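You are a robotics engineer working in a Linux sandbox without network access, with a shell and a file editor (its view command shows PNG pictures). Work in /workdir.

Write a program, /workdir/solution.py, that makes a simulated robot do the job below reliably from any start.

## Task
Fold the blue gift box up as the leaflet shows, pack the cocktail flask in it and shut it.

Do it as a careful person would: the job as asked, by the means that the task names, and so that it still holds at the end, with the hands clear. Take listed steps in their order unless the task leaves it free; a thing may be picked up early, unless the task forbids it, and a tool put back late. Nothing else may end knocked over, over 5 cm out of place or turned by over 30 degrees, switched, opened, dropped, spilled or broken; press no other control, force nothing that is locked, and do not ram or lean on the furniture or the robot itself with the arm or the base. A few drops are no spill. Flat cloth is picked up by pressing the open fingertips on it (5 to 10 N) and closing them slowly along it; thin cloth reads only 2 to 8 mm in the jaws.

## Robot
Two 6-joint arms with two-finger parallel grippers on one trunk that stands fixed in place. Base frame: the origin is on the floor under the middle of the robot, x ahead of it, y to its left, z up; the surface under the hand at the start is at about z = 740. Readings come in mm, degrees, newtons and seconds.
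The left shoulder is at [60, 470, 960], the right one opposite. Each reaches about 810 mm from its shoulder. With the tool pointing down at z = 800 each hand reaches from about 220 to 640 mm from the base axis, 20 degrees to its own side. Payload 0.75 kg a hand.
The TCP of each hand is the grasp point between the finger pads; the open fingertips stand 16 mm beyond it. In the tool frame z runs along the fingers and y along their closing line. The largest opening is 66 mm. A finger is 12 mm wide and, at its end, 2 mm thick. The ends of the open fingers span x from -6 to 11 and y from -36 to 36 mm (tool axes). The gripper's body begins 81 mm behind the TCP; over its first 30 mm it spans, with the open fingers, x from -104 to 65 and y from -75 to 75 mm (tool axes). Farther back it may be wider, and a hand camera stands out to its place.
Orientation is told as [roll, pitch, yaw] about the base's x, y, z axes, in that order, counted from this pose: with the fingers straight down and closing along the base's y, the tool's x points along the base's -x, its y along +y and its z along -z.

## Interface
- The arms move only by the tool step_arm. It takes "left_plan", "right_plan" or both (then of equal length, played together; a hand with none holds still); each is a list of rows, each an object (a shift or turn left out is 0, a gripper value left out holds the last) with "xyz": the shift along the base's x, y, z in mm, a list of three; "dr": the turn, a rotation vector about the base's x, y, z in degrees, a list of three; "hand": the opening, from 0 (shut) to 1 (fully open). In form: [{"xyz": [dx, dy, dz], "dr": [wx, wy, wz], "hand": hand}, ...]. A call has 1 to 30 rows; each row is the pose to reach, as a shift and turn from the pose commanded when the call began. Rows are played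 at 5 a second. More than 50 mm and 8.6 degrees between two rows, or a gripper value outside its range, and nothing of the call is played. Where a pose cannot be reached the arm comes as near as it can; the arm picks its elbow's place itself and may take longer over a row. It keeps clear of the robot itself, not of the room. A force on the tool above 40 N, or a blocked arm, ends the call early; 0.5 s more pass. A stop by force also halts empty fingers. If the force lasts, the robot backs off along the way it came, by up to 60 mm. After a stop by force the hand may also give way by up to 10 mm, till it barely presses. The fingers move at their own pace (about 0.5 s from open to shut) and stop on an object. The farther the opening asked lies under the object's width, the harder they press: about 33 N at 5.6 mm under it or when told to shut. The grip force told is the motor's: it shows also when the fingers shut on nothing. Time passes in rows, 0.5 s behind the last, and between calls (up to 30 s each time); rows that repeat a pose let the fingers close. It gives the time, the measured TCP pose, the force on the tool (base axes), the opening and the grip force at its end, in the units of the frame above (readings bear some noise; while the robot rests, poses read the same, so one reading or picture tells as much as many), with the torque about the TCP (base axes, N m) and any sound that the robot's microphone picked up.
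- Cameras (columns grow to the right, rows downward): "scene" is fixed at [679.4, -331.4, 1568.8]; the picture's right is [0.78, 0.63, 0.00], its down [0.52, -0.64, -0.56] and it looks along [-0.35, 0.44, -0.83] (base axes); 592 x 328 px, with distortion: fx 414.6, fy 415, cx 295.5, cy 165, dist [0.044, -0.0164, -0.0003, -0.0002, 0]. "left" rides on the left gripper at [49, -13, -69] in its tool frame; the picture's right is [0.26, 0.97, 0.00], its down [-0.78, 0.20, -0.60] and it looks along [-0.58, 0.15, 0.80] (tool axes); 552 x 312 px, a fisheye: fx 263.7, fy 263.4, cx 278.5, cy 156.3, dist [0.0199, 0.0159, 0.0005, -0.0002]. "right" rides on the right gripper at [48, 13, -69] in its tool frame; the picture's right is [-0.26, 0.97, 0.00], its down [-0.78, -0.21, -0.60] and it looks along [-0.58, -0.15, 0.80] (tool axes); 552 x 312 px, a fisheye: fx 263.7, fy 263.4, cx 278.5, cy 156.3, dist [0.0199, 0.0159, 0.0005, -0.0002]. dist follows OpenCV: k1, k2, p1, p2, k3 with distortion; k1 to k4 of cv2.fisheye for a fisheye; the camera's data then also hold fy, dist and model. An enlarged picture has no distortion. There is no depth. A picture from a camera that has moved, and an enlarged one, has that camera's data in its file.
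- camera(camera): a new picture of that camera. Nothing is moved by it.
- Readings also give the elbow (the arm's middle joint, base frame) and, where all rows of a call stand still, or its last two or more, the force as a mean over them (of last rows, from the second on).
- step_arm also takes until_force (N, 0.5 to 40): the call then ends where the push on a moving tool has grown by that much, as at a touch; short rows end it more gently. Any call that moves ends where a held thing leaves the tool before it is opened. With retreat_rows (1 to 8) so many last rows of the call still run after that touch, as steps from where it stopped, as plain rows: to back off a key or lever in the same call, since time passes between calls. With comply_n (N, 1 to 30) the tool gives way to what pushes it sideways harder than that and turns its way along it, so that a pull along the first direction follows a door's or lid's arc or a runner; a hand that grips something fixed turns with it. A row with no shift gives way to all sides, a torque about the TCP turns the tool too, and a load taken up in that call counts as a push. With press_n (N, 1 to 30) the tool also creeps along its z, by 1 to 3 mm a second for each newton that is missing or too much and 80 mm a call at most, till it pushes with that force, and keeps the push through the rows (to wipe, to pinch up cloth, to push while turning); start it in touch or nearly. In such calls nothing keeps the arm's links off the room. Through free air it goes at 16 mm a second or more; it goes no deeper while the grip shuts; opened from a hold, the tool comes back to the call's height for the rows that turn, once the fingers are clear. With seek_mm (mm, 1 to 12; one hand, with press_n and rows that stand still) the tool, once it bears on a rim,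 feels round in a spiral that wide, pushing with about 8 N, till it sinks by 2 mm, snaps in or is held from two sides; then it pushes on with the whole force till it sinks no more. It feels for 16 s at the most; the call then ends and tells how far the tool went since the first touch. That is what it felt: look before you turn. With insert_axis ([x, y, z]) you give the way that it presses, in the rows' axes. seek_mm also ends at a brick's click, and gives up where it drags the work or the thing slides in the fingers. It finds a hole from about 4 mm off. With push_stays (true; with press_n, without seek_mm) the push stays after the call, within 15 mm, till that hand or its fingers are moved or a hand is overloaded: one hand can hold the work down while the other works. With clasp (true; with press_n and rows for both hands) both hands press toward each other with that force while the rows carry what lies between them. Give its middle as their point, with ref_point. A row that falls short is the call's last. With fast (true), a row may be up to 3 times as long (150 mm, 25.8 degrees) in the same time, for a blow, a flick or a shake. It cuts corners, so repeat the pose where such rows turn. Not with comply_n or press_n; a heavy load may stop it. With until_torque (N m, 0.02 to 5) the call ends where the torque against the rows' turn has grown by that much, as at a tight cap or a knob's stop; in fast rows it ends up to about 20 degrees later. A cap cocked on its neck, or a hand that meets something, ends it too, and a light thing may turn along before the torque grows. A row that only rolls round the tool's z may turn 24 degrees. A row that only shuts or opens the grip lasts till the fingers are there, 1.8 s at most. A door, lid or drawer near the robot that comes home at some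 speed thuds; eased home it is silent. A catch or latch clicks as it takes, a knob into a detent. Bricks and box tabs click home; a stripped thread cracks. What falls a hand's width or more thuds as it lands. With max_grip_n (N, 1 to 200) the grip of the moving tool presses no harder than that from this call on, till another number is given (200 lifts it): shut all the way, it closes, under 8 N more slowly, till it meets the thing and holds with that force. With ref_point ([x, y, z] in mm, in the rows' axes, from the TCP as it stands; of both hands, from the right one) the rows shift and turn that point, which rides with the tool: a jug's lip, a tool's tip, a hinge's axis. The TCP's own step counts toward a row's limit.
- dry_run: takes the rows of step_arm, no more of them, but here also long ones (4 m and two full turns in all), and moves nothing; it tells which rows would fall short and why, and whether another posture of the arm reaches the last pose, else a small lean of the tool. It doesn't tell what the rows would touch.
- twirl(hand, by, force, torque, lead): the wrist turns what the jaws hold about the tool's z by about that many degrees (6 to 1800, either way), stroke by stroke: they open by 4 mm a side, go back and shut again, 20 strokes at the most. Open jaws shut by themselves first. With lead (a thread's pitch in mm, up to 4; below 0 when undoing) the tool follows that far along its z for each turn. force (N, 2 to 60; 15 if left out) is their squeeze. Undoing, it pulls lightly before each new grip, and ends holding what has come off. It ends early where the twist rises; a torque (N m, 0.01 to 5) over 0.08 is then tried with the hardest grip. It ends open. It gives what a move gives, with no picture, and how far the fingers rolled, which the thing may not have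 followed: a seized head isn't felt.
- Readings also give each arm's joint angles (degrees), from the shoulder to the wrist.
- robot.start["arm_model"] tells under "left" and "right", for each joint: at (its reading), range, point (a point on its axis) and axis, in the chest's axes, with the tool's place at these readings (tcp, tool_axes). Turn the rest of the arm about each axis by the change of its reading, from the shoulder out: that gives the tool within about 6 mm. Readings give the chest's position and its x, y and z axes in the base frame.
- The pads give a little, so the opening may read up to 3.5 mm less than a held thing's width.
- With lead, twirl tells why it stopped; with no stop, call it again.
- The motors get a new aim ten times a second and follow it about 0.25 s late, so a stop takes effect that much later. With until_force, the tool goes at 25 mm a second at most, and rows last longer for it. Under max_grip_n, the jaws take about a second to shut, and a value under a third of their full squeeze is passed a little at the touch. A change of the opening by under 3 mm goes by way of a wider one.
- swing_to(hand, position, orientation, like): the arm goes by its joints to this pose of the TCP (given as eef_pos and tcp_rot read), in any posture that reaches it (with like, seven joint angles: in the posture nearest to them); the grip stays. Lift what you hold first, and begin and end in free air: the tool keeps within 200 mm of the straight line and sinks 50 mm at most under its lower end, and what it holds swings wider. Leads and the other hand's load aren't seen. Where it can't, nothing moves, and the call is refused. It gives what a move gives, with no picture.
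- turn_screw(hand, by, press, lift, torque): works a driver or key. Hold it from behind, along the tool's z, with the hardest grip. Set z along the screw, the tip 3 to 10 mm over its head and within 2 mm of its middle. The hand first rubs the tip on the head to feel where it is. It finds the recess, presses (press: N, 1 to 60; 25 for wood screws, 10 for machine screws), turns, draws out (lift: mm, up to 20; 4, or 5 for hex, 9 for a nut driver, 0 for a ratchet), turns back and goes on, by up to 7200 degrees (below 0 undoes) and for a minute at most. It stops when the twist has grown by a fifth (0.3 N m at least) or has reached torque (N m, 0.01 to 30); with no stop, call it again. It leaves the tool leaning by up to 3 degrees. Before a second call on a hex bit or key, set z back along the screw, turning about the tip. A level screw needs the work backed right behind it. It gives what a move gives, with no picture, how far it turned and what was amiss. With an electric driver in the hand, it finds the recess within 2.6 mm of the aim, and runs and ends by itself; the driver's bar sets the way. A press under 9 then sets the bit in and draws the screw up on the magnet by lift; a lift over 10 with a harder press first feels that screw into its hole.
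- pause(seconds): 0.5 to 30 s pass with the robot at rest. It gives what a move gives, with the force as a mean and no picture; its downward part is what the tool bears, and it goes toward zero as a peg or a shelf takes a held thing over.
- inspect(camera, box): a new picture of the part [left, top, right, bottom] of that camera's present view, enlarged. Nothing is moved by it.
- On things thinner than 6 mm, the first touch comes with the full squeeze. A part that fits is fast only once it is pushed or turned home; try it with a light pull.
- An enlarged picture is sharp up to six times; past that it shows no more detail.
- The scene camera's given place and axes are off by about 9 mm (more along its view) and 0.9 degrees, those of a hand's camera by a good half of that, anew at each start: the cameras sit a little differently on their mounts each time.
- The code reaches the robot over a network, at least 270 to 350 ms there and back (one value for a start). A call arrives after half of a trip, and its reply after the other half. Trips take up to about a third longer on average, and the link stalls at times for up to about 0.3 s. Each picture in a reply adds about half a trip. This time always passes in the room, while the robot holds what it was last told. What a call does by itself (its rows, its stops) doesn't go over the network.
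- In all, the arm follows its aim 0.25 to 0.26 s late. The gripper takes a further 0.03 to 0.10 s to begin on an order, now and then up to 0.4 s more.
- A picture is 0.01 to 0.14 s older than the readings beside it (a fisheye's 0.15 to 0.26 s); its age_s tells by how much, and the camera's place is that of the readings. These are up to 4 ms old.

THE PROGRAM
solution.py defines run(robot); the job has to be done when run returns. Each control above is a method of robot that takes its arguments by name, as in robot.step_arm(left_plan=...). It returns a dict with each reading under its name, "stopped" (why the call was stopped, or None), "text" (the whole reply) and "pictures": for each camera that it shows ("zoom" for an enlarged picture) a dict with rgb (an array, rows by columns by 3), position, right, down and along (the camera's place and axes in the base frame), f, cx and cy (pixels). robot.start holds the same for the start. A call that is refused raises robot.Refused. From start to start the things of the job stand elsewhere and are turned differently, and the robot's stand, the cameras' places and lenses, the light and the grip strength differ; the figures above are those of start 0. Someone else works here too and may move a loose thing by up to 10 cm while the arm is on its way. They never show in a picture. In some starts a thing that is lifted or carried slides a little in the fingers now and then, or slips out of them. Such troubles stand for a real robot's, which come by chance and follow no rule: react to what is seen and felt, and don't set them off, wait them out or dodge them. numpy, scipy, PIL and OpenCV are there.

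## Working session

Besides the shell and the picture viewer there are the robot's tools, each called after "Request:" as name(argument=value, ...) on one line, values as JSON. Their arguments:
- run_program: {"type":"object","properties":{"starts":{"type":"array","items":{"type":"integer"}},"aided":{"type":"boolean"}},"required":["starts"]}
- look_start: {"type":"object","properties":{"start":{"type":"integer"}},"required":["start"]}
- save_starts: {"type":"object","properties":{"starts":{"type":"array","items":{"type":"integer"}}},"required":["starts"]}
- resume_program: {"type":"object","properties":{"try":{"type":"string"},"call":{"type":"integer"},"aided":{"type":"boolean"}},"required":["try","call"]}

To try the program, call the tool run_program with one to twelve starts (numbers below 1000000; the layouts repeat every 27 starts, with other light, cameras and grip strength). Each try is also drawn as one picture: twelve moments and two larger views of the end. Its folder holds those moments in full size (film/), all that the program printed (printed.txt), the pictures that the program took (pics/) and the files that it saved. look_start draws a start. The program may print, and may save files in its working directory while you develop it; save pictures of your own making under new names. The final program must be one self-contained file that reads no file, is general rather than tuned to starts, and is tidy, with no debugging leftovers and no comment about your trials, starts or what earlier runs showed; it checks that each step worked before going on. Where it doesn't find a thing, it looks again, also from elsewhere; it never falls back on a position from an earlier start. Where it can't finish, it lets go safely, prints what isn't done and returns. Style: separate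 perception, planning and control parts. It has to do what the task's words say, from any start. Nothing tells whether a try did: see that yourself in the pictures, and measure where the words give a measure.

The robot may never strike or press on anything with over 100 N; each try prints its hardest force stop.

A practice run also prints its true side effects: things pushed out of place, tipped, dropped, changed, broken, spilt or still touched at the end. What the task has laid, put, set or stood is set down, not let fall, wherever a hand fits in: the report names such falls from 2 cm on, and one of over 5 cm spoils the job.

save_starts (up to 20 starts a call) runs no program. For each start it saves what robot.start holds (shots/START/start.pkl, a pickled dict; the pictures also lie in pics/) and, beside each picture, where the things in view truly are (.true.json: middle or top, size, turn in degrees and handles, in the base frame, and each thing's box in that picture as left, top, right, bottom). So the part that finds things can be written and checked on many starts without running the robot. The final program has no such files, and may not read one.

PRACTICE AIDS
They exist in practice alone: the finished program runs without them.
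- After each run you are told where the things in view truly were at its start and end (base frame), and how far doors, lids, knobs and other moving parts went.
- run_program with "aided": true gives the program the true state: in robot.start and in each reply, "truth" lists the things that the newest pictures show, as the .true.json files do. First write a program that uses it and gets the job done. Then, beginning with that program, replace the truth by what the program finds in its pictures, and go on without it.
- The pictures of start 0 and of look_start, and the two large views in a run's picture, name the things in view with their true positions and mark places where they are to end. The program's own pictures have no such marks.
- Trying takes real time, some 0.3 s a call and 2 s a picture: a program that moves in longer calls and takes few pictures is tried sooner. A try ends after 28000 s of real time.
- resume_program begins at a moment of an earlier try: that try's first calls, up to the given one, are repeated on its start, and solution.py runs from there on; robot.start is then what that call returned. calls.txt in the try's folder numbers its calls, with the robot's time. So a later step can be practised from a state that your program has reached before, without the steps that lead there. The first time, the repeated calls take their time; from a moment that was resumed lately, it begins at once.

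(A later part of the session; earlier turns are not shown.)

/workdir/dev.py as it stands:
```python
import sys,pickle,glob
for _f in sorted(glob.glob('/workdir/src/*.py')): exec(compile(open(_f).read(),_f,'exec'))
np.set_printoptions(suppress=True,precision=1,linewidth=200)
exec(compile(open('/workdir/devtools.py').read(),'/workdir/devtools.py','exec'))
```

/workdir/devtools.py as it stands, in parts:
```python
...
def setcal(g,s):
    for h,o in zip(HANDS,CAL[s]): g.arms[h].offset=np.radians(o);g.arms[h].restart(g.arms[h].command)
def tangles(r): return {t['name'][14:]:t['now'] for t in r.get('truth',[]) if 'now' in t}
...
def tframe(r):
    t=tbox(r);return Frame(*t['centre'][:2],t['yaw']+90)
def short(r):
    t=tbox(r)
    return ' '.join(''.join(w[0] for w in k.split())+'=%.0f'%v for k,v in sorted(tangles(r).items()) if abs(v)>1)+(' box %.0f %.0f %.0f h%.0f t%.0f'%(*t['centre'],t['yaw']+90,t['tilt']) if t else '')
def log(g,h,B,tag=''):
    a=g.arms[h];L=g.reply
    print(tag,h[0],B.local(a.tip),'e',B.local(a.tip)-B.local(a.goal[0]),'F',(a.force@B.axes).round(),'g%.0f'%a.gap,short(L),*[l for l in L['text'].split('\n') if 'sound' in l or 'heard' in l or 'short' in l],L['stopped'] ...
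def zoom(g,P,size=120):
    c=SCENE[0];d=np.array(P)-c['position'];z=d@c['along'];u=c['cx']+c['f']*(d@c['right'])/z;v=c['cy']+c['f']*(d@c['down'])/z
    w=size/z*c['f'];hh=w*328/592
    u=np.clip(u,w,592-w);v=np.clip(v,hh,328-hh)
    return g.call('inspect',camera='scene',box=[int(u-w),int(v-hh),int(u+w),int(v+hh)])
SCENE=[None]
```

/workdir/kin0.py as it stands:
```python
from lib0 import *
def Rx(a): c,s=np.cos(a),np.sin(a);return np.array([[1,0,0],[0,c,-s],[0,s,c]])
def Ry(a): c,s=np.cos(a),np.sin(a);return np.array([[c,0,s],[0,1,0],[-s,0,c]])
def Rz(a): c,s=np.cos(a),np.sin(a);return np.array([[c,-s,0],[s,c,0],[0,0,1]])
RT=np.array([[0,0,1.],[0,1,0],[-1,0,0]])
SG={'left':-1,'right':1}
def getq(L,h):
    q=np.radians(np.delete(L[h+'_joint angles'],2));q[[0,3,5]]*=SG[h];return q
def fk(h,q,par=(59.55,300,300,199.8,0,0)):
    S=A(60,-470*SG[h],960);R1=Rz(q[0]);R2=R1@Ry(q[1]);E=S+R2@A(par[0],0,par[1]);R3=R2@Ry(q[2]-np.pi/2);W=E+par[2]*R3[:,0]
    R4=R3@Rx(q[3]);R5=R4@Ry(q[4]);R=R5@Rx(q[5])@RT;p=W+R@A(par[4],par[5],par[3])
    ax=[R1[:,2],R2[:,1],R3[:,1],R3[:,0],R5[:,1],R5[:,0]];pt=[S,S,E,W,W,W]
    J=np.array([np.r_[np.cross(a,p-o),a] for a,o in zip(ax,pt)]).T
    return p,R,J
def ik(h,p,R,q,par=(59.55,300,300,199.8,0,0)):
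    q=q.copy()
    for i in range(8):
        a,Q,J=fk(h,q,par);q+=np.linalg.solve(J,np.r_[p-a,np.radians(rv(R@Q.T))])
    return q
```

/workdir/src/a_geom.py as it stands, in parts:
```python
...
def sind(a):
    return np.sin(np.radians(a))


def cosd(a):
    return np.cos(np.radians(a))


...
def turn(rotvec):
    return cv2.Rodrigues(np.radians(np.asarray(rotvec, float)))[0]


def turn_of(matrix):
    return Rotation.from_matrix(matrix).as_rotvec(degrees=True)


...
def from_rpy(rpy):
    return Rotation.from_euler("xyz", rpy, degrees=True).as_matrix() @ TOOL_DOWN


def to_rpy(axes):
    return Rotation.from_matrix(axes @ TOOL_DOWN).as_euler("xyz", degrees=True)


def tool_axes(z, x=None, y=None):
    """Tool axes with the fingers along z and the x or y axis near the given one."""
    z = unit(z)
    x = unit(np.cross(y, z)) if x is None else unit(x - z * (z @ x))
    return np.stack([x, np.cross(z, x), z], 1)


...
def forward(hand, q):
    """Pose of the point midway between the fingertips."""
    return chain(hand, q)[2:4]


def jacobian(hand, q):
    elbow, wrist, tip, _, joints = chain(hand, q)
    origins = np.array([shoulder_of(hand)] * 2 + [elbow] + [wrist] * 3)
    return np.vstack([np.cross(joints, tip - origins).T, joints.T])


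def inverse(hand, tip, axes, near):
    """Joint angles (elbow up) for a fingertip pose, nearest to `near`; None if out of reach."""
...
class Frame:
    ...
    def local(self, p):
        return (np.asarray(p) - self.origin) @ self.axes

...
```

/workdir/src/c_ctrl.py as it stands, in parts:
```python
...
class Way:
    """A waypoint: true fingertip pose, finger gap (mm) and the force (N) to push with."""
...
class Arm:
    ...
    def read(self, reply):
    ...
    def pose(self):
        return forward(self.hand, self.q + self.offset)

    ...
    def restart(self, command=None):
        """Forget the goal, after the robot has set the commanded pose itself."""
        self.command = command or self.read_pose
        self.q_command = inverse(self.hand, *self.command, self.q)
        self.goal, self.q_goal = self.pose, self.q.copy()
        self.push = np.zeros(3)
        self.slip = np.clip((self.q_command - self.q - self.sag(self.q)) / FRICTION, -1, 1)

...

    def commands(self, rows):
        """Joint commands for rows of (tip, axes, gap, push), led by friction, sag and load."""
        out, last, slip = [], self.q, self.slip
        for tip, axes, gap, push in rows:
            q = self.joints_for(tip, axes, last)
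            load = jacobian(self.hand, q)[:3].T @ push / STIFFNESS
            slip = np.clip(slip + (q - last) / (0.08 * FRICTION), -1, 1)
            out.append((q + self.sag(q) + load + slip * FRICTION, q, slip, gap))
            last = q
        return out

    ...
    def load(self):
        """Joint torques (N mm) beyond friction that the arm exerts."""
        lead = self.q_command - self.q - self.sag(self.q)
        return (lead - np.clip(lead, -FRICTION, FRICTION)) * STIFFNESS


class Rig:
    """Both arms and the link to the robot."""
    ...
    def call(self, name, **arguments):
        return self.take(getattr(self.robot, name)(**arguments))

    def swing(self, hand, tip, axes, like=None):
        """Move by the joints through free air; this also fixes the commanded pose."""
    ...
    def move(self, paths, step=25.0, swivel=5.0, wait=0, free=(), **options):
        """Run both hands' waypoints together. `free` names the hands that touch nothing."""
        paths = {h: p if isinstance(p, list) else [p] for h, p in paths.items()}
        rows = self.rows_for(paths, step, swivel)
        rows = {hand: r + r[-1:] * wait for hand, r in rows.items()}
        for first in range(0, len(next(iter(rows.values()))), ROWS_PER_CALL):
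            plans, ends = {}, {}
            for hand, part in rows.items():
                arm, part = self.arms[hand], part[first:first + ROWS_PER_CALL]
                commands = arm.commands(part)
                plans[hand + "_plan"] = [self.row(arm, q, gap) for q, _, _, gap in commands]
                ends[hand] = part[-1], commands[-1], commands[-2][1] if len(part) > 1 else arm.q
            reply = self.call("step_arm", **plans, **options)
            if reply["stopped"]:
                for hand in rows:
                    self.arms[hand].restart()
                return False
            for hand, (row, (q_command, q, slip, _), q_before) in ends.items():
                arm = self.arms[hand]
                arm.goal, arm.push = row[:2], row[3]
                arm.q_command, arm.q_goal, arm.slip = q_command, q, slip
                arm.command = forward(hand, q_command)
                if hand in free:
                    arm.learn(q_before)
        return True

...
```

```bash
cd /workdir
python3 - <<'EOF'
import re
p='/workdir/src/c_ctrl.py';s=open(p).read()
s=s.replace('''    def commands(self, rows):
        """Joint commands for rows of (tip, axes, gap, push), led by friction, sag and load."""
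        out, last, slip = [], self.q, self.slip
''','''    def commands(self, rows, free):
        """Joint commands for rows of (tip, axes, gap, push), led by friction, sag and load."""
        out, last, slip = [], self.q if free else self.q_goal, self.slip
''')
s=s.replace("commands = arm.commands(part)","commands = arm.commands(part, hand in free)")
open(p,'w').write(s)
EOF
cat >> devtools.py <<'EOF'
LOG=[]
def rec(g):
    for h,a in g.arms.items(): LOG.append(dict(h=h,q=a.q.copy(),qc=a.q_command.copy(),qg=a.q_goal.copy(),F=np.array(g.reply[h+'_ft_force']),T=np.array(g.reply[h+'_torque']),t=g.reply['t']))
    pickle.dump(LOG,open('log.pkl','wb'))
EOF
cat > solution.py <<'EOF'
exec(open('/workdir/dev.py').read())
def run(robot):
    g=Rig(robot);setcal(g,25);B=tframe(robot.start);SCENE[0]=robot.start['pictures']['scene'];L,R='left','right'
    mv=g.move
    def move(*a,**k):
        r=mv(*a,**k);rec(g);return r
    g.move=move
    RL=tool_axes(B.dir(-.5,-.3,-1),x=vec(-1,0,0))
    def ori(a): return tool_axes(B.dir(sind(a),0,-cosd(a)),x=B.dir(0,1,0))
    def W(x,z,**k): return Way(B(x,-20,z)+o,RR,**k)
    def lg(t=''):
        print(t,B.local(g.arms[R].tip-o),(g.arms[R].force@B.axes).round(),short(g.reply))
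    RR=ori(15);o=RR[:,1]*np.sign(RR[:,1]@B.dir(1,0,0))*33
    g.swing(L,B(35,55,90),RL);g.swing(R,B(-112,-20,90)+o,RR)
    g.move({L:Way(B(35,55,15),gap=0),R:W(-112,15)},free=HANDS)
    g.move({L:Way(B(35,55,3),push=[0,0,-15])},step=3);log(g,L,B)
    for a,N,st in((15,5,4),(15,10,4),(15,10,8),(30,10,6),(5,10,6)):
        B=tframe(g.reply);RR=ori(a);o=RR[:,1]*np.sign(RR[:,1]@B.dir(1,0,0))*33
        g.move({R:[W(-112,30),W(-112,10)]},free=HANDS)
        g.move({R:[W(-112,.5,push=[0,0,-3]),W(-101,.5,push=[0,0,-3]),W(-101,.5,push=B.dir(N,0,-1))]},step=3);lg('edge')
        g.move({R:[W(-51.5-50*cosd(t),.5+50*sind(t),push=B.dir(N*cosd(t),0,-N*sind(t))) for t in np.arange(0,61,st/.87)[1:]]},step=20);lg('up')
        if tangles(g.reply).get('front wall',0)>20: break
    g.move({R:W(-100,40)},step=10);lg('off')
    g.move({R:[W(-115,30),W(-115,10),W(-90,10)]},step=10);lg('low')
    for x,z in((-62,30),(-54,34),(-42,34),(-32,28),(-25,20)):
        g.move({R:W(x,z)},step=5);lg()
        g.move({R:W(-80,20)},step=10);lg()
    g.call('pause',seconds=20);lg()
    zoom(g,B(-50,0,20),170)
EOF
```

```text
(no output)
```

Request:
run_program(starts=[25], aided=true)

```text
start 25: the program crashed; ended at 60 s after 27 calls; force stops 0; side effects: w box is still touched; picture: runs/015_start25/film.png
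truly, at the start (base frame, mm): blue gift box middle [365.0, 58.0, 741.0], turned -31.0 degrees; cocktail flask middle [637.0, 93.0, 752.0], turned -133.0 degrees; blue gift box inside top [367.0, 61.0, 743.0], turned -31.0 degrees; blue gift box left lid wing middle [363.0, 238.0, 741.0], turned to 0.0 degrees (shut 90.0, open 0.0); blue gift box lid middle [444.0, 188.0, 741.0], turned to -0.0 degrees (shut 90.0, open 0.0); blue gift box tuck flap middle [482.0, 249.0, 741.0], turned to -0.0 degrees (shut 90.0, open 0.0); blue gift box left back ear middle [313.0, 178.0, 741.0], turned to 0.0 degrees (shut 90.0, open 0.0); blue gift box back wall middle [405.0, 124.0, 741.0], turned to -0.0 degrees (shut 90.0, open 0.0); blue gift box right front ear middle [417.0, -62.0, 741.0], turned to -0.0 degrees (shut 90.0, open 0.0); blue gift box front wall middle [325.0, -8.0, 741.0], turned to 0.0 degrees (shut 90.0, open 0.0); leaflet middle [544.0, 420.0, 873.0], turned -36.0 degrees; blue gift box right lid wing middle [526.0, 139.0, 741.0], turned to 0.0 degrees (shut 90.0, open 0.0); blue gift box left outer wall middle [268.0, 117.0, 741.0], turned to -0.0 degrees (shut 90.0, open 0.0); blue gift box left wall top middle [243.0, 132.0, 741.0], turned to -0.0 degrees (shut 90.0, open 0.0); blue gift box right outer wall middle [463.0, -1.0, 741.0], turned to -0.0 degrees (shut 90.0, open 0.0); blue gift box right back ear middle [496.0, 67.0, 741.0], turned to 0.0 degrees (shut 90.0, open 0.0)
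truly, at the end (base frame, mm): blue gift box middle [382.0, 65.0, 741.0], turned -21.0 degrees; cocktail flask middle [637.0, 93.0, 752.0], turned -133.0 degrees; blue gift box inside top [384.0, 69.0, 743.0], turned -21.0 degrees; blue gift box front wall middle [355.0, -7.0, 742.0], turned to 0.5 degrees (shut 90.0, open 0.0); blue gift box left back ear middle [309.0, 174.0, 742.0], turned to 0.1 degrees (shut 90.0, open 0.0); blue gift box left outer wall middle [276.0, 105.0, 742.0], turned to 0.2 degrees (shut 90.0, open 0.0); blue gift box back wall middle [410.0, 137.0, 742.0], turned to 0.1 degrees (shut 90.0, open 0.0); blue gift box left wall top middle [249.0, 116.0, 742.0], turned to -0.0 degrees (shut 90.0, open 0.0); blue gift box right front ear middle [456.0, -44.0, 742.0], turned to 0.0 degrees (shut 90.0, open 0.0); blue gift box left inner wall middle [223.0, 126.0, 742.0], turned to -0.0 degrees (shut 90.0, open 0.0); blue gift box left lid wing middle [348.0, 242.0, 742.0], turned to 0.0 degrees (shut 90.0, open 0.0); blue gift box right outer wall middle [489.0, 24.0, 742.0], turned to 0.6 degrees (shut 90.0, open 0.0); blue gift box left front ear middle [255.0, 32.0, 742.0], turned to 0.0 degrees (shut 90.0, open 0.0); blue gift box lid middle [437.0, 207.0, 742.0], turned to -0.1 degrees (shut 90.0, open 0.0); blue gift box right wall top middle [516.0, 14.0, 742.0], turned to -0.0 degrees (shut 90.0, open 0.0); blue gift box right back ear middle [509.0, 98.0, 742.0], turned to 0.0 degrees (shut 90.0, open 0.0)
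truly, parts that move: blue gift box left lid wing turns from 90 (shut) to 0 (open) degrees: 0 at the start, 0 to 0 on the way, 0 at the end; blue gift box lid turns from 90 (shut) to 0 (open) degrees: -0 at the start, -0.1 to -0 on the way, -0.1 at the end; blue gift box tuck flap turns from 90 (shut) to 0 (open) degrees: -0 at the start, -0 to -0 on the way, -0 at the end; blue gift box left back ear turns from 90 (shut) to 0 (open) degrees: 0 at the start, 0 to 0.1 on the way, 0.1 at the end; blue gift box back wall turns from 90 (shut) to 0 (open) degrees: -0 at the start, -0 to 0.1 on the way, 0.1 at the end; blue gift box right front ear turns from 90 (shut) to 0 (open) degrees: -0 at the start, -0 to -0 on the way, 0 at the end; blue gift box front wall turns from 90 (shut) to 0 (open) degrees: 0 at the start, 0 to 1.3 on the way, 0.5 at the end; blue gift box right lid wing turns from 90 (shut) to 0 (open) degrees: 0 at the start, 0 to 0 on the way, 0 at the end
 l [35.2 58.6  2.8] e [ 0.2  3.6 -0.2] F [ 5. 11. 26.] g0  box 366 57 741 h59 t0 
edge [-99.8 -20.9   1.1] [-14.  -0.   4.]  box 366 56 741 h59 t0
up [-76.3 -20.2  40.8] [-10.   0.   1.] fw=1 box 367 56 741 h59 t0
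edge [-95.4 -25.2   2.4] [-16.  -1.   4.] fw=1 box 370 58 741 h61 t0
up [-77.  -19.9  35.2] [-10.  -0.   2.]  box 371 58 741 h61 t0
edge [-91.7 -23.2   5.4] [-6.  0.  2.]  box 375 60 741 h64 t0
up [-79.5 -19.7  35. ] [-10.   0.   2.]  box 375 60 741 h64 t0
edge [-95.8 -22.6   3.3] [-13.   0.   2.]  box 378 62 741 h66 t0
up [-82.1 -19.7  33.8] [-9.  1.  2.]  box 378 62 741 h66 t0
edge [-94.3 -23.9   2.9] [-18.   2.   3.]  box 381 65 741 h69 t0
up [-78.  -18.7  34.5] [-13.   1.   2.]  box 382 65 741 h69 t0
off [-99.3 -20.4  38.2] [14. -1. -4.]  box 382 65 741 h69 t0
low [-88.8 -20.2  11.7] [-12.   1.   2.]  box 382 65 741 h69 t0
 [-60.7 -21.3  31.3] [-15.   2.   1.]  box 382 65 741 h69 t0
 [-79.8 -20.4  16.6] [16. -2. -6.]  box 382 65 741 h69 t0
 [-52.5 -21.   35.6] [-16.   2.   2.]  box 382 65 741 h69 t0
 [-79.3 -20.2  16.9] [17. -3. -5.]  box 382 65 741 h69 t0
 [-41.3 -20.6  36.4] [-18.   2.   2.]  box 382 65 741 h69 t0
 [-79.8 -19.3  17.3] [17. -2. -5.]  box 382 65 741 h69 t0
Traceback (most recent call last):
  File "solution.py", line 26, in run
    g.move({R:W(x,z)},step=5);lg()
    ~~~~~~^^^^^^^^^^^^^^^^^^^
  File "solution.py", line 6, in move
    r=mv(*a,**k);rec(g);return r
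  File "/workdir/src/c_ctrl.py", line 156, in move
    commands = arm.commands(part, hand in free)
  File "/workdir/src/c_ctrl.py", line 75, in commands
    q = self.joints_for(tip, axes, last)
  File "/workdir/src/c_ctrl.py", line 68, in joints_for
    raise Trouble("the %s arm cannot reach %s" % (self.hand, np.round(tip)))
<run_path>.Trouble: the right arm cannot reach [397.  55. 771.]
```

```bash
cd /workdir && ls -la --time-style=full-iso runs/015_start25 | head -20; cat runs/015_start25/calls.txt | head -8; cat > tmp/kp.py <<'EOF'
exec(open('/workdir/dev.py').read())
np.set_printoptions(precision=2)
D=pickle.load(open(sys.argv[1],'rb'))
for h in HANDS:
    X=[];Y=[]
    for d in D:
        if d['h']!=h: continue
        J=jacobian(h,d['q']);ax=forward(h,d['q'])[1]
        T=d['T']*1000-np.cross(16*ax[:,2],d['F'])
        tau=-(J.T@np.r_[d['F'],T])/1000
        a=Arm(h);X.append(d['qc']-d['q']-a.sag(d['q']));Y.append(tau)
    X=np.array(X);Y=np.array(Y)
    for j in range(6):
        A=np.c_[X[:,j],np.ones(len(X))];c=np.linalg.lstsq(A,Y[:,j],rcond=None)[0]
        print(h,j,'kp %.1f off %.2f res %.2f'%(c[0],c[1],np.std(A@c-Y[:,j])),'range deg',np.degrees([X[:,j].min(),X[:,j].max()]),'tau',np.array([Y[:,j].min(),Y[:,j].max()]))
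EOF
python3 tmp/kp.py runs/015_start25/log.pkl
```

```text
total 1220
drwxr-xr-x  4 agent agent    4096 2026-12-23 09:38:12.521057541 +0000 .
drwxr-xr-x 18 agent agent    4096 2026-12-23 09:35:34.837064622 +0000 ..
-rw-r--r--  1 agent agent     499 1970-01-01 00:00:00.000000000 +0000 calls.txt
drwxr-xr-x  2 agent agent    4096 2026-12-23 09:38:12.513057541 +0000 film
-rw-r--r--  1 agent agent 1198583 1970-01-01 00:00:00.000000000 +0000 film.png
-rw-r--r--  1 agent agent   18699 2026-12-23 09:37:44.374051880 +0000 log.pkl
drwxr-xr-x  2 agent agent    4096 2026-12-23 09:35:35.531335111 +0000 pics
-rw-r--r--  1 agent agent    2023 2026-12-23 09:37:44.377058804 +0000 printed.txt
-rw-r--r--  1 agent agent    1632 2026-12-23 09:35:34.844951785 +0000 solution.py
1 2.0 s swing_to
2 4.0 s swing_to
3 5.8 s step_arm
4 7.5 s step_arm
5 8.9 s step_arm
6 11.6 s step_arm
7 15.1 s step_arm
8 16.6 s step_arm
left 0 kp 50.9 off 0.04 res 0.22 range deg [-0.53 -0.07] tau [-0.72  0.3 ]
left 1 kp 232.2 off -0.78 res 0.50 range deg [0.7  2.42] tau [1.88 9.88]
left 2 kp 93.8 off 0.89 res 0.40 range deg [0.05 0.79] tau [0.7  2.73]
left 3 kp -5.7 off 0.41 res 0.10 range deg [-0.22  0.93] tau [0.15 0.55]
left 4 kp 146.6 off 0.04 res 0.28 range deg [-0.84 -0.08] tau [-2.11  0.07]
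left 5 kp 3.3 off 0.06 res 0.04 range deg [-0.03  1.21] tau [-0.06  0.18]
right 0 kp 64.4 off 0.03 res 0.25 range deg [-0.29  0.62] tau [-0.58  0.86]
right 1 kp 6.6 off -0.23 res 1.25 range deg [-1.29  1.01] tau [-2.45  2.02]
right 2 kp 317.0 off -0.37 res 1.47 range deg [-1.08  0.74] tau [-5.57  3.84]
right 3 kp 5.1 off 0.04 res 0.12 range deg [-0.6   0.26] tau [-0.23  0.33]
right 4 kp 65.4 off -0.70 res 2.00 range deg [-1.    0.62] tau [-3.83  3.26]
right 5 kp 2.6 off 0.00 res 0.04 range deg [-0.42  0.71] tau [-0.05  0.13]
```

```bash
cd /workdir && for d in runs/*; do echo $d $(stat -c '%y' $d/solution.py | cut -c12-19) $(stat -c '%y' $d/printed.txt | cut -c12-19) $(stat -c '%y' $d/film | cut -c12-19) $(tail -1 $d/calls.txt); done
```

```text
runs/003_start1 07:36:04 07:36:13 07:36:23 6 2.7 s inspect
runs/004_start18 07:37:27 07:37:35 07:37:45 5 2.9 s inspect
runs/004_start23 07:37:28 07:37:29 07:37:52 10 4.8 s inspect
runs/005_start23 07:39:41 07:40:44 07:40:54 45 50.9 s step_arm
runs/006_start15 07:42:51 07:43:14 07:43:24 13 19.1 s inspect
runs/007_start25 08:13:28 08:14:16 08:14:31 41 59.9 s inspect
runs/008_start21 08:15:12 08:15:13 08:20:43 339 413.5 s step_arm
runs/008_start25 08:15:15 08:15:15 08:20:57 339 437.5 s step_arm
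runs/008_start9 08:15:14 08:15:15 08:20:54 339 435.5 s step_arm
runs/009_start25 08:24:57 08:29:08 08:29:24 214 339.5 s step_arm
runs/010_start25 08:35:59 08:37:41 08:38:07 29 66.2 s inspect
runs/011_start25 09:22:36 09:24:08 09:24:38 28 59.3 s inspect
runs/012_start25 09:25:40 09:26:10 09:26:37 11 16.3 s step_arm
runs/013_start25 09:27:35 09:30:24 09:30:47 34 135.3 s inspect
runs/014_start25 09:31:36 09:33:20 09:33:53 33 109.1 s inspect
runs/015_start25 09:35:34 09:37:44 09:38:12 27 59.4 s step_arm
```

```bash
cd /workdir && cat > solution.py <<'EOF'
exec(open('/workdir/dev.py').read())
def run(robot):
    g=Rig(robot);setcal(g,25);B=tframe(robot.start);SCENE[0]=robot.start['pictures']['scene'];L,R='left','right'
    def W(a,gp,x=-38,z=3,**k):
        RR=tool_axes(B.dir(sind(a),0,-cosd(a)),x=B.dir(0,-1,0))
        o=RR[:,1]*np.sign(RR[:,1]@B.dir(1,0,0))*gp/2
        return Way(B(x,45,z)-o,RR,**k)
    def lg(t='',H=L):
        A=g.arms[H];RR=A.pose[1];o=RR[:,1]*np.sign(RR[:,1]@B.dir(1,0,0))*A.gap/2
        print(t,B.local(A.tip-o),B.local(A.tip+o),'F',(A.force@B.axes).round(),'g%.1f'%A.gap,g.reply[H+'_finger_force'],short(g.reply))
    RR=tool_axes(B.dir(sind(35),0,-cosd(35)),x=B.dir(0,1,0))
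    w=W(3,66,z=90);g.swing(L,w.tip,w.axes);g.swing(R,B(-112,-70,90),RR)
    g.move({L:W(3,66,z=15),R:Way(B(-112,-70,10),gap=0)},free=HANDS)
    P=[0,0,-22]
    g.move({L:W(3,66,push=P),R:Way(B(-108,-70,2))},step=3);lg()
    g.move({L:W(3,62,push=P,gap=0)},step=3,wait=6,max_grip_n=8);lg()
    gp=g.arms[L].gap
    g.move({L:[W(-10,gp,push=P),W(-10,gp,push=P)],R:[Way(B(-108,-70,2)),Way(B(-90,-70,2))]},swivel=4,step=9);lg();lg('r',R)
    g.move({L:[W(0,66,gap=66,z=8),W(0,66,z=60),Way(B(30,50,60),tool_axes(B.dir(-.4,-.3,-1),x=B.dir(0,-1,0)),gap=0),Way(B(30,50,10)),Way(B(30,50,3),push=[0,0,-12])]},swivel=8);lg();lg('r',R)
    B=tframe(g.reply)
    for x,z in((-82,15),(-72,22),(-62,30),(-54,34),(-42,34),(-32,28),(-25,20)):
        g.move({R:Way(B(x,-70,z))},step=8);lg('',R)
        g.move({R:Way(B(-92,-70,3))},step=15);lg('',R)
    g.call('pause',seconds=10);lg('',R)
    zoom(g,B(-50,0,20),170)
EOF
```

```text
(no output)
```

Request:
run_program(starts=[25], aided=true)

```text
start 25: the program crashed; ended at 0 s after 0 calls; force stops 0; side effects: none; picture: runs/016_start25/film.png
truly, at the start (base frame, mm): blue gift box middle [365.0, 58.0, 741.0], turned -31.0 degrees; cocktail flask middle [637.0, 93.0, 752.0], turned -133.0 degrees; blue gift box inside top [367.0, 61.0, 743.0], turned -31.0 degrees; blue gift box left lid wing middle [363.0, 238.0, 741.0], turned to 0.0 degrees (shut 90.0, open 0.0); blue gift box lid middle [444.0, 188.0, 741.0], turned to -0.0 degrees (shut 90.0, open 0.0); blue gift box tuck flap middle [482.0, 249.0, 741.0], turned to -0.0 degrees (shut 90.0, open 0.0); blue gift box left back ear middle [313.0, 178.0, 741.0], turned to 0.0 degrees (shut 90.0, open 0.0); blue gift box back wall middle [405.0, 124.0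, 741.0], turned to -0.0 degrees (shut 90.0, open 0.0); blue gift box right front ear middle [417.0, -62.0, 741.0], turned to -0.0 degrees (shut 90.0, open 0.0); blue gift box front wall middle [325.0, -8.0, 741.0], turned to 0.0 degrees (shut 90.0, open 0.0); leaflet middle [544.0, 420.0, 873.0], turned -36.0 degrees; blue gift box right lid wing middle [526.0, 139.0, 741.0], turned to 0.0 degrees (shut 90.0, open 0.0); blue gift box left outer wall middle [268.0, 117.0, 741.0], turned to -0.0 degrees (shut 90.0, open 0.0); blue gift box left wall top middle [243.0, 132.0, 741.0], turned to -0.0 degrees (shut 90.0, open 0.0); blue gift box right outer wall middle [463.0, -1.0, 741.0], turned to -0.0 degrees (shut 90.0, open 0.0); blue gift box right back ear middle [496.0, 67.0, 741.0], turned to 0.0 degrees (shut 90.0, open 0.0)
truly, at the end (base frame, mm): blue gift box middle [365.0, 58.0, 741.0], turned -31.0 degrees; cocktail flask middle [637.0, 93.0, 752.0], turned -133.0 degrees; blue gift box inside top [367.0, 61.0, 743.0], turned -31.0 degrees; blue gift box left lid wing middle [363.0, 238.0, 741.0], turned to 0.0 degrees (shut 90.0, open 0.0); blue gift box lid middle [444.0, 188.0, 741.0], turned to -0.0 degrees (shut 90.0, open 0.0); blue gift box tuck flap middle [482.0, 249.0, 741.0], turned to -0.0 degrees (shut 90.0, open 0.0); blue gift box left back ear middle [313.0, 178.0, 741.0], turned to 0.0 degrees (shut 90.0, open 0.0); blue gift box back wall middle [405.0, 124.0, 741.0], turned to -0.0 degrees (shut 90.0, open 0.0); blue gift box right front ear middle [417.0, -62.0, 741.0], turned to -0.0 degrees (shut 90.0, open 0.0); blue gift box front wall middle [325.0, -8.0, 741.0], turned to 0.0 degrees (shut 90.0, open 0.0); leaflet middle [544.0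, 420.0, 873.0], turned -36.0 degrees; blue gift box right lid wing middle [526.0, 139.0, 741.0], turned to 0.0 degrees (shut 90.0, open 0.0); blue gift box left outer wall middle [268.0, 117.0, 741.0], turned to -0.0 degrees (shut 90.0, open 0.0); blue gift box left wall top middle [243.0, 132.0, 741.0], turned to -0.0 degrees (shut 90.0, open 0.0); blue gift box right outer wall middle [463.0, -1.0, 741.0], turned to -0.0 degrees (shut 90.0, open 0.0); blue gift box right back ear middle [496.0, 67.0, 741.0], turned to 0.0 degrees (shut 90.0, open 0.0)
truly, parts that move: blue gift box left lid wing turns from 90 (shut) to 0 (open) degrees: 0 at the start, 0 to 0 on the way, 0 at the end; blue gift box lid turns from 90 (shut) to 0 (open) degrees: -0 at the start, -0 to -0 on the way, -0 at the end; blue gift box tuck flap turns from 90 (shut) to 0 (open) degrees: -0 at the start, -0 to -0 on the way, -0 at the end; blue gift box left back ear turns from 90 (shut) to 0 (open) degrees: 0 at the start, 0 to 0 on the way, 0 at the end; blue gift box back wall turns from 90 (shut) to 0 (open) degrees: -0 at the start, -0 to -0 on the way, -0 at the end; blue gift box right front ear turns from 90 (shut) to 0 (open) degrees: -0 at the start, -0 to -0 on the way, -0 at the end; blue gift box front wall turns from 90 (shut) to 0 (open) degrees: 0 at the start, 0 to 0 on the way, 0 at the end; blue gift box right lid wing turns from 90 (shut) to 0 (open) degrees: 0 at the start, 0 to 0 on the way, 0 at the end
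Traceback (most recent call last):
  File "solution.py", line 12, in run
    w=W(3,66,z=90);g.swing(L,w.tip,w.axes);g.swing(R,B(-112,-70,90),RR)
                   ~~~~~~~^^^^^^^^^^^^^^^^
  File "/workdir/src/c_ctrl.py", line 119, in swing
    q = arm.joints_for(tip, axes, arm.q if like is None else like)
  File "/workdir/src/c_ctrl.py", line 68, in joints_for
    raise Trouble("the %s arm cannot reach %s" % (self.hand, np.round(tip)))
<run_path>.Trouble: the left arm cannot reach [290.  20. 828.]
```

```bash
cd /workdir && python3 - <<'EOF'
import pickle,json
s=pickle.load(open('shots/25/start.pkl','rb'))
print({k:(v if k not in('pictures','arm_model','text') else type(v)) for k,v in s.items()})
print({k:(v if k!='rgb' else v.shape) for k,v in s['pictures']['left'].items()})
import glob
print(glob.glob('shots/25/pics/*'))
print(open(glob.glob('shots/25/pics/*scene*true*')[0]).read()[:900])
EOF
cat vis0.py; cat tmp/cal.py
```

```text
{'stopped': None, 'text': <class 'str'>, 't': 0.0, 'left_eef_pos': [394.3, 225.8, 1025.0], 'left_tcp_rot': [0.6, 0.7, -0.2], 'left_ft_force': [-0.1, -0.4, -0.7], 'left_torque': [0.01, 0.03, -0.02], 'left_finger_gap': 66.0, 'left_finger_force': 0.0, 'left_joint angles': [36.2, 11.4, 0.0, 81.9, -0.1, 87.6, 35.9], 'left_elbow': [155.2, 401.0, 1242.0], 'right_eef_pos': [333.3, -115.6, 1026.9], 'right_tcp_rot': [-0.7, 0.4, 0.2], 'right_ft_force': [0.5, 0.1, 0.1], 'right_torque': [0.02, 0.02, -0.04], 'right_finger_gap': 66.0, 'right_finger_force': 0.0, 'right_joint angles': [52.4, 18.2, 0.0, 71.7, -0.1, 90.9, 52.2], 'right_elbow': [152.3, -351.1, 1225.9], 'chest position': [0.0, 0.0, 960.0], 'chest axes': [[1.0, 0.0, 0.0], [0.0, 1.0, 0.0], [0.0, 0.0, 1.0]], 'pictures': <class 'dict'>, 'arm_model': <class 'dict'>}
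{'position': array([ 347.5,  212.4, 1094.5]), 'right': array([-0.2516,  0.9677,  0.013 ]), 'down': array([0.7832, 0.1957, 0.5901]), 'along': array([ 0.5685,  0.1587, -0.8072]), 'f': 263.7, 'cx': 278.5, 'cy': 156.3, 'fy': 263.4, 'dist': array([ 0.0199,  0.0159,  0.0005, -0.0002]), 'model': 'fisheye', 'age_s': 0.188, 'rgb': (312, 552, 3)}
['shots/25/pics/000_scene.png', 'shots/25/pics/000_left.json', 'shots/25/pics/000_left.png', 'shots/25/pics/000_scene.json', 'shots/25/pics/000_scene.true.json', 'shots/25/pics/000_right.true.json', 'shots/25/pics/000_right.png', 'shots/25/pics/000_left.true.json', 'shots/25/pics/000_right.json']
{"time_s": 0.0, "things": [{"name": "blue gift box", "centre": [365.0, 58.0, 741.0], "size": [176.0, 103.0, 3.0], "yaw": -31.0, "tilt": 0, "foot_top_z": [740.0, 743.0], "box": [254, 183, 327, 260]}, {"name": "cocktail flask", "centre": [637.0, 93.0, 752.0], "size": [125.0, 52.0, 23.0], "yaw": -133.0, "tilt": 0, "foot_top_z": [740.0, 763.0], "box": [378, 268, 455, 303]}, {"name": "blue gift box inside", "top": [367.0, 61.0, 743.0], "size": [132.0, 76.0], "yaw": -31.0}, {"name": "blue gift box left lid wing", "centre": [363.0, 238.0, 741.0], "handles": [[356.0, 256.0, 741.0]], "moves": "turns", "axis": [0.52, 0.85, 0.0], "pivot": [378.0, 227.0, 741.0], "now": 0.0, "shut_open": [90.0, 0.0], "box": [325, 162, 362, 181]}, {"name": "blue gift box lid", "centre": [444.0, 188.0, 741.0], "moves": "turns", "axis": [0.85, -0.52, 0.0], "pivot": [418.0, 145.0, 741.0], "now": -0.0, "shut_open": [90.0,
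from kin0 import *
from scipy.optimize import least_squares
from scipy.ndimage import map_coordinates
HALF=[(246.7,0),(246.7,52),(245,60),(240.5,66.5),(234,70.7),(226,72),(202.5,72),(202.5,77.5),(195.5,78.5),(181,118.5),(147.5,118.5),(124.5,105.5),(116,98.5),(110,91),(106,84),(104.8,77.5),
 (102.8,77.5),(102.8,85),(100.5,85.5),(99,107),(84.5,131.5),(59,131.5),(55,127.5),(55,86),(52,86),(53,95),(53,139.4),(48.7,140),(45.5,194),(10,194),(8.5,196.5),(-8.5,196.5),(-10,194),(-45.5,194),(-48.7,140),(-53,139.4),(-53,95),(-52,86),(-55,86),(-55,127.5),(-59,131.5),(-84.5,131.5),(-99,107),(-100.5,85.5),(-102,85),(-102,10.7),(-96.5,9.2),(-92.7,5.3),(-91.3,0)]
OUT=np.array(HALF+[(x,-y) for x,y in HALF[-2:0:-1]],float)
def sample(poly,step=5,minlen=8):
    P=[];N=[]
    for a,b in zip(poly,np.roll(poly,-1,0)):
        L=np.linalg.norm(b-a)
        if L<minlen: continue
        n=max(1,int((L-3)/step));t=(np.arange(n)+.5)/n*(L-3)/L+1.5/L
        P+=list(a+t[:,None]*(b-a));N+=[A(b[1]-a[1],a[0]-b[0])/L]*n
    return np.array(P),np.array(N)
def camR(c): 
    R=np.stack([c['right'],c['down'],c['along']],1);u,_,v=np.linalg.svd(R);return u@v
def proj(c,Pc):
    x,y,z=Pc[...,0],Pc[...,1],Pc[...,2];m=c.get('model')
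    if m=='fisheye':
        r=np.hypot(x,y)+1e-9;t=np.arctan2(r,z);k=c['dist'];s=t*(1+k[0]*t**2+k[1]*t**4+k[2]*t**6+k[3]*t**8)/r;u,v=x*s,y*s
    else:
        z=np.maximum(z,1e-3);u,v=x/z,y/z
        if m=='radial':
            k=c['dist'];r=np.minimum(u*u+v*v,1.5);s=1+k[0]*r+k[1]*r*r+k[4]*r**3;u,v=u*s+2*k[2]*u*v+k[3]*(r+2*u*u),v*s+k[2]*(r+2*v*v)+2*k[3]*u*v
    return np.stack([c['cx']+c['f']*u,c['cy']+c.get('fy',c['f'])*v],-1)
def blueness(rgb):
    f=cv2.GaussianBlur(rgb.astype('f4'),(0,0),.7);return (f[...,2]-f[...,0])/(f[...,2]+f[...,0]+20),f.max(2)
def edges(c,S,R,t,P,N,rad):
    uv=proj(c,(P-t)@R);n=proj(c,(P+N-t)@R)-uv
    T=np.c_[-N[:,1],N[:,0],N[:,2]];tg=proj(c,(P+T-t)@R)-uv;tg/=np.linalg.norm(tg,axis=1)[:,None]+1e-9
    n=n-tg*(n*tg).sum(1)[:,None];n/=np.linalg.norm(n,axis=1)[:,None]+1e-9
    o=np.arange(-rad-4,rad+4.1,.5);q=uv[:,None]+o[None,:,None]*n[:,None]
    s=map_coordinates(S,[q[...,1],q[...,0]],order=1,cval=0)
    a,b=s[:,:-12],s[:,12:]
    sc=np.minimum(a-.06,-b-.04);g=(s[:,4:-8]-s[:,8:-4])*(sc>0)*np.exp(-.5*(o[6:-6]/(rad*1.0))**2)
    k=g.argmax(1);i=np.arange(len(P));ok=g[i,k]>.05
    k2=np.clip(k[:,None]+np.arange(0,13),0,len(o)-1);w=s[i[:,None],k2];fr=np.clip((w-w[:,-1:])/(w[:,:1]-w[:,-1:]+1e-6),0,1)
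    d=o[k]+(fr.sum(1)-.5)*.5
    return ok,uv+d[:,None]*n,n
def fitcam(c,B,rads=(40,30,20,12,8,5,3,3)):
    S,V=blueness(c['rgb']);S=S*(V>.35*np.percentile(V,90))
    p,n=sample(OUT);P=np.c_[p,np.full(len(p),2.)]@B.R.T+B.c;N=np.c_[n,0*n[:,0]]@B.R.T
    R0_,t0=camR(c),np.array(c['position']);x=np.zeros(6)
    for rad in rads:
        ok,e,nn=edges(c,S,Rv(x[3:])@R0_,t0+x[:3],P,N,rad)
        if ok.sum()<15: return None
        f=lambda x:np.r_[((proj(c,(P[ok]-t0-x[:3])@(Rv(x[3:])@R0_))-e[ok])*nn[ok]).sum(1),x[:3]/(20 if rad<10 else 3),x[3:]/6]
        r=least_squares(f,x,loss='soft_l1' if rad>10 else 'cauchy',f_scale=max(.6,rad/8));x=r.x
    res=r.fun[:-6];cov=np.linalg.inv(r.jac.T@r.jac)*.25
    return x,(abs(res)<1).sum(),ok.sum(),np.median(abs(res)),np.sqrt(np.diag(cov)),(p[ok],res,e[ok],nn[ok])
def draw(c,B,x):
    im=cv2.resize(c['rgb'][...,::-1],None,fx=2,fy=2);p,n=sample(OUT,2,0);P=np.c_[p,np.full(len(p),2.)]@B.R.T+B.c
    for u in proj(c,(P-c['position']-x[:3])@(Rv(x[3:])@camR(c)))*2+.5:
        if abs(u).max()<3000: cv2.circle(im,(int(u[0]),int(u[1])),1,(0,0,255),-1)
    return im
def truthframe(T):
    T={t['name'][14:]:t for t in T if t['name'].startswith('blue')}
    M={'':(0,0),'back wall':(77,0),'front wall':(-76.8,0),'lid':(152.3,0),'tuck flap':(224.3,0)}
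    for s,n in((1,'left '),(-1,'right ')):
        for k,v in{'back ear':(75.6,107.15),'front ear':(-75.7,107.15),'inner wall':(0,170.9),'lid wing':(153.4,95.25),'outer wall':(0,114.05),'wall top':(0,142.9)}.items(): M[n+k]=(v[0],s*v[1])
    a=np.array([M[k] for k in M if k in T]);b=np.array([T[k]['centre'][:2] for k in M if k in T])
    z=((b-b.mean(0))@[1,1j]*np.conj((a-a.mean(0))@[1,1j])).sum();th=np.degrees(np.angle(z))
    return Frame(b.mean(0)-Rv([0,0,th])[:2,:2]@a.mean(0),th)
import sys;sys.path.insert(0,'.')
from vis0 import *
np.set_printoptions(precision=2)
ALL=pickle.load(open('tmp/pnp.pkl','rb'))
def grav(h,q):
    p,R,J=fk(h,q); W=p-199.8*R[:,2];c=W+90*R[:,2]-15*R[:,0];g=A(0,0,-1)
    return np.array([(J[:3,j]+np.cross(J[3:,j],c-p))@g/1000 for j in range(6)])
for st in (25,9,21):
  for h in('left','right'):
    D=[a for a in ALL if a[0]==st and a[1]==h]
    pre=[]
    for _,_,q,c,x,(p,res,e,nn),B,o in D:
        L=o[2];tp=np.array(L[h+'_eef_pos']);R=rpy2R(L[h+'_tcp_rot']);q=ik(h,tp,R,q)
        J=fk(h,q)[2].copy();J[:3]/=1000;T=-J.T@np.r_[L[h+'_ft_force'],L[h+'_torque']]
        m=abs(res)<1
        pre.append((q,R.T@(c['position']-tp),R.T@camR(c),c,np.c_[p[m],np.full(m.sum(),2.)]@B.R.T+B.c,e[m],nn[m],grav(h,q),x))
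    def pose(x,d,mode):
        q,ct,cR,c,P,e,nn,g,_=d
        dq=x[:6]+(x[12:18]*g if mode>=1 else 0)+(x[18:24]*np.tanh(g/.01) if mode>=2 else 0)
        p,R,_=fk(h,q+np.radians(dq));return p+R@(ct+x[6:9]),R@Rv(x[9:12])@cR,p,R
    for mode in (0,1,2):
        def f(x):
            r=[]
            for d in pre:
                t,R,_,_=pose(x,d,mode);r.append(((proj(d[3],(d[4]-t)@R)-d[5])*d[6]).sum(1))
            return np.r_[np.concatenate(r),x[:6]/3,x[6:9]/4,x[9:12]/.5,x[12:18]/10,x[18:]/1]
        r=least_squares(f,np.zeros(24));x=r.x
        er=[]
        for d in pre:
            t,R,p,Rt=pose(x,d,mode);t2=d[3]['position']+d[8][:3];R2=Rv(d[8][3:])@camR(d[3]);pt=t+R[:,2]*150
            er.append(np.r_[t2+R2@R.T@(pt-t)-pt,rv(R2@R.T)])
        print(st,h[0],mode,'px %.2f'%r.fun[:-24].std(),'dq',x[:6],'cam',x[6:12],*(['g',x[13:18]] if mode else []),*(['bl',x[19:24]] if mode>1 else []),'err',np.std(er,0)[:3])
```

```bash
cd /workdir && cat > mock.py <<'EOF'
# offline kinematic stand-in for the robot: python3 mock.py START [file]
import sys,pickle,json,os,copy,runpy
exec(open('/workdir/dev.py').read())
class Mock:
    class Refused(Exception): pass
    def __init__(s,st,grip=None):
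        d='/workdir/shots/%d/'%(st%27);s.start=pickle.load(open(d+'start.pkl','rb'))
        s.start['truth']=json.load(open(d+'pics/000_scene.true.json'))['things']
        s.a={h:Arm(h) for h in HANDS};s.t=0;s.n=0;s.trace=[]
        for a in s.a.values(): a.read(s.start);a.restart();a.hand_cmd=1
    def reply(s):
        r={'stopped':None,'text':'','t':s.t,'truth':s.start['truth'],'pictures':{}};s.n+=1
        for h,a in s.a.items():
            p,R=forward(h,a.q);q=np.degrees(a.q);q[[0,3,5]]*=-SIDE[h]
            r.update({h+'_eef_pos':p-16*R[:,2],h+'_tcp_rot':to_rpy(R),h+'_joint angles':np.insert(q,2,0),h+'_finger_gap':a.gap,h+'_ft_force':np.zeros(3),h+'_torque':np.zeros(3),h+'_finger_force':0})
        return r
    def go(s,a,p,R,near=None):
        q=inverse(a.hand,p,R,a.q if near is None else near)
        if q is None: print('MOCK: out of reach',a.hand,p);return
        q=q-a.sag(q);a.q=q-np.clip(q-a.q,-FRICTION,FRICTION)
    def step_arm(s,left_plan=None,right_plan=None,**k):
        n=len(left_plan or right_plan);assert n<=30
        last={h:(np.zeros(3),np.eye(3)) for h in HANDS};base={h:s.a[h].command for h in HANDS}
        for i in range(n):
            for h,pl in zip(HANDS,(left_plan,right_plan)):
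                if not pl: continue
                a=s.a[h];r=pl[i];d=np.array(r['xyz']);T=turn(r['dr']);m=3 if k.get('fast') else 1
                if np.linalg.norm(d-last[h][0])>50*m or np.linalg.norm(turn_of(T@last[h][1].T))>8.6*m: raise s.Refused('row too long %s %d'%(h,i))
                last[h]=d,T;R=T@base[h][1];p=base[h][0]-16*base[h][1][:,2]+d+16*R[:,2]
                s.go(a,p,R);a.command=p,R
                if 'hand' in r:a.gap=66*r['hand']
            s.trace.append((s.n,{h:(a.q.copy(),a.gap) for h,a in s.a.items()}))
        s.t+=.2*n+.9;return s.reply()
    def swing_to(s,hand,position,orientation,like):
        a=s.a[hand];R=from_rpy(orientation);p=np.array(position)+16*R[:,2];q=np.radians(np.delete(like,2));q[[0,3,5]]*=-SIDE[hand]
        s.go(a,p,R,q);a.command=p,R;s.t+=2;return s.reply()
    def pause(s,seconds): s.t+=seconds;return s.reply()
    def camera(s,camera,**k):
        r=s.reply();r['pictures']={camera:s.start['pictures'][camera],'zoom':s.start['pictures'][camera]};return r
    inspect=camera
if __name__=='__main__':
    st=int(sys.argv[1]);d='/tmp/mock_start%d'%st;os.makedirs(d,exist_ok=True);os.chdir(d)
    m=Mock(st);runpy.run_path(sys.argv[2] if len(sys.argv)>2 else '/workdir/solution.py')['run'](m);print('MOCK done: %d calls %.0f s'%(m.n,m.t))
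EOF
sed -i 's/x=B.dir(0,-1,0)/x=B.dir(0,1,0)/g; s/Way(B(x,45,z)-o/Way(B(x,65,z)-o/' solution.py; python3 mock.py 25 | tail -3
```

```text
 [-92.1 -70.    2.9] [-92.1 -70.    2.9] F [0. 0. 0.] g0.0 0  box 365 58 741 h59 t0
 [-92.1 -70.    2.9] [-92.1 -70.    2.9] F [0. 0. 0.] g0.0 0  box 365 58 741 h59 t0
MOCK done: 23 calls 52 s
```

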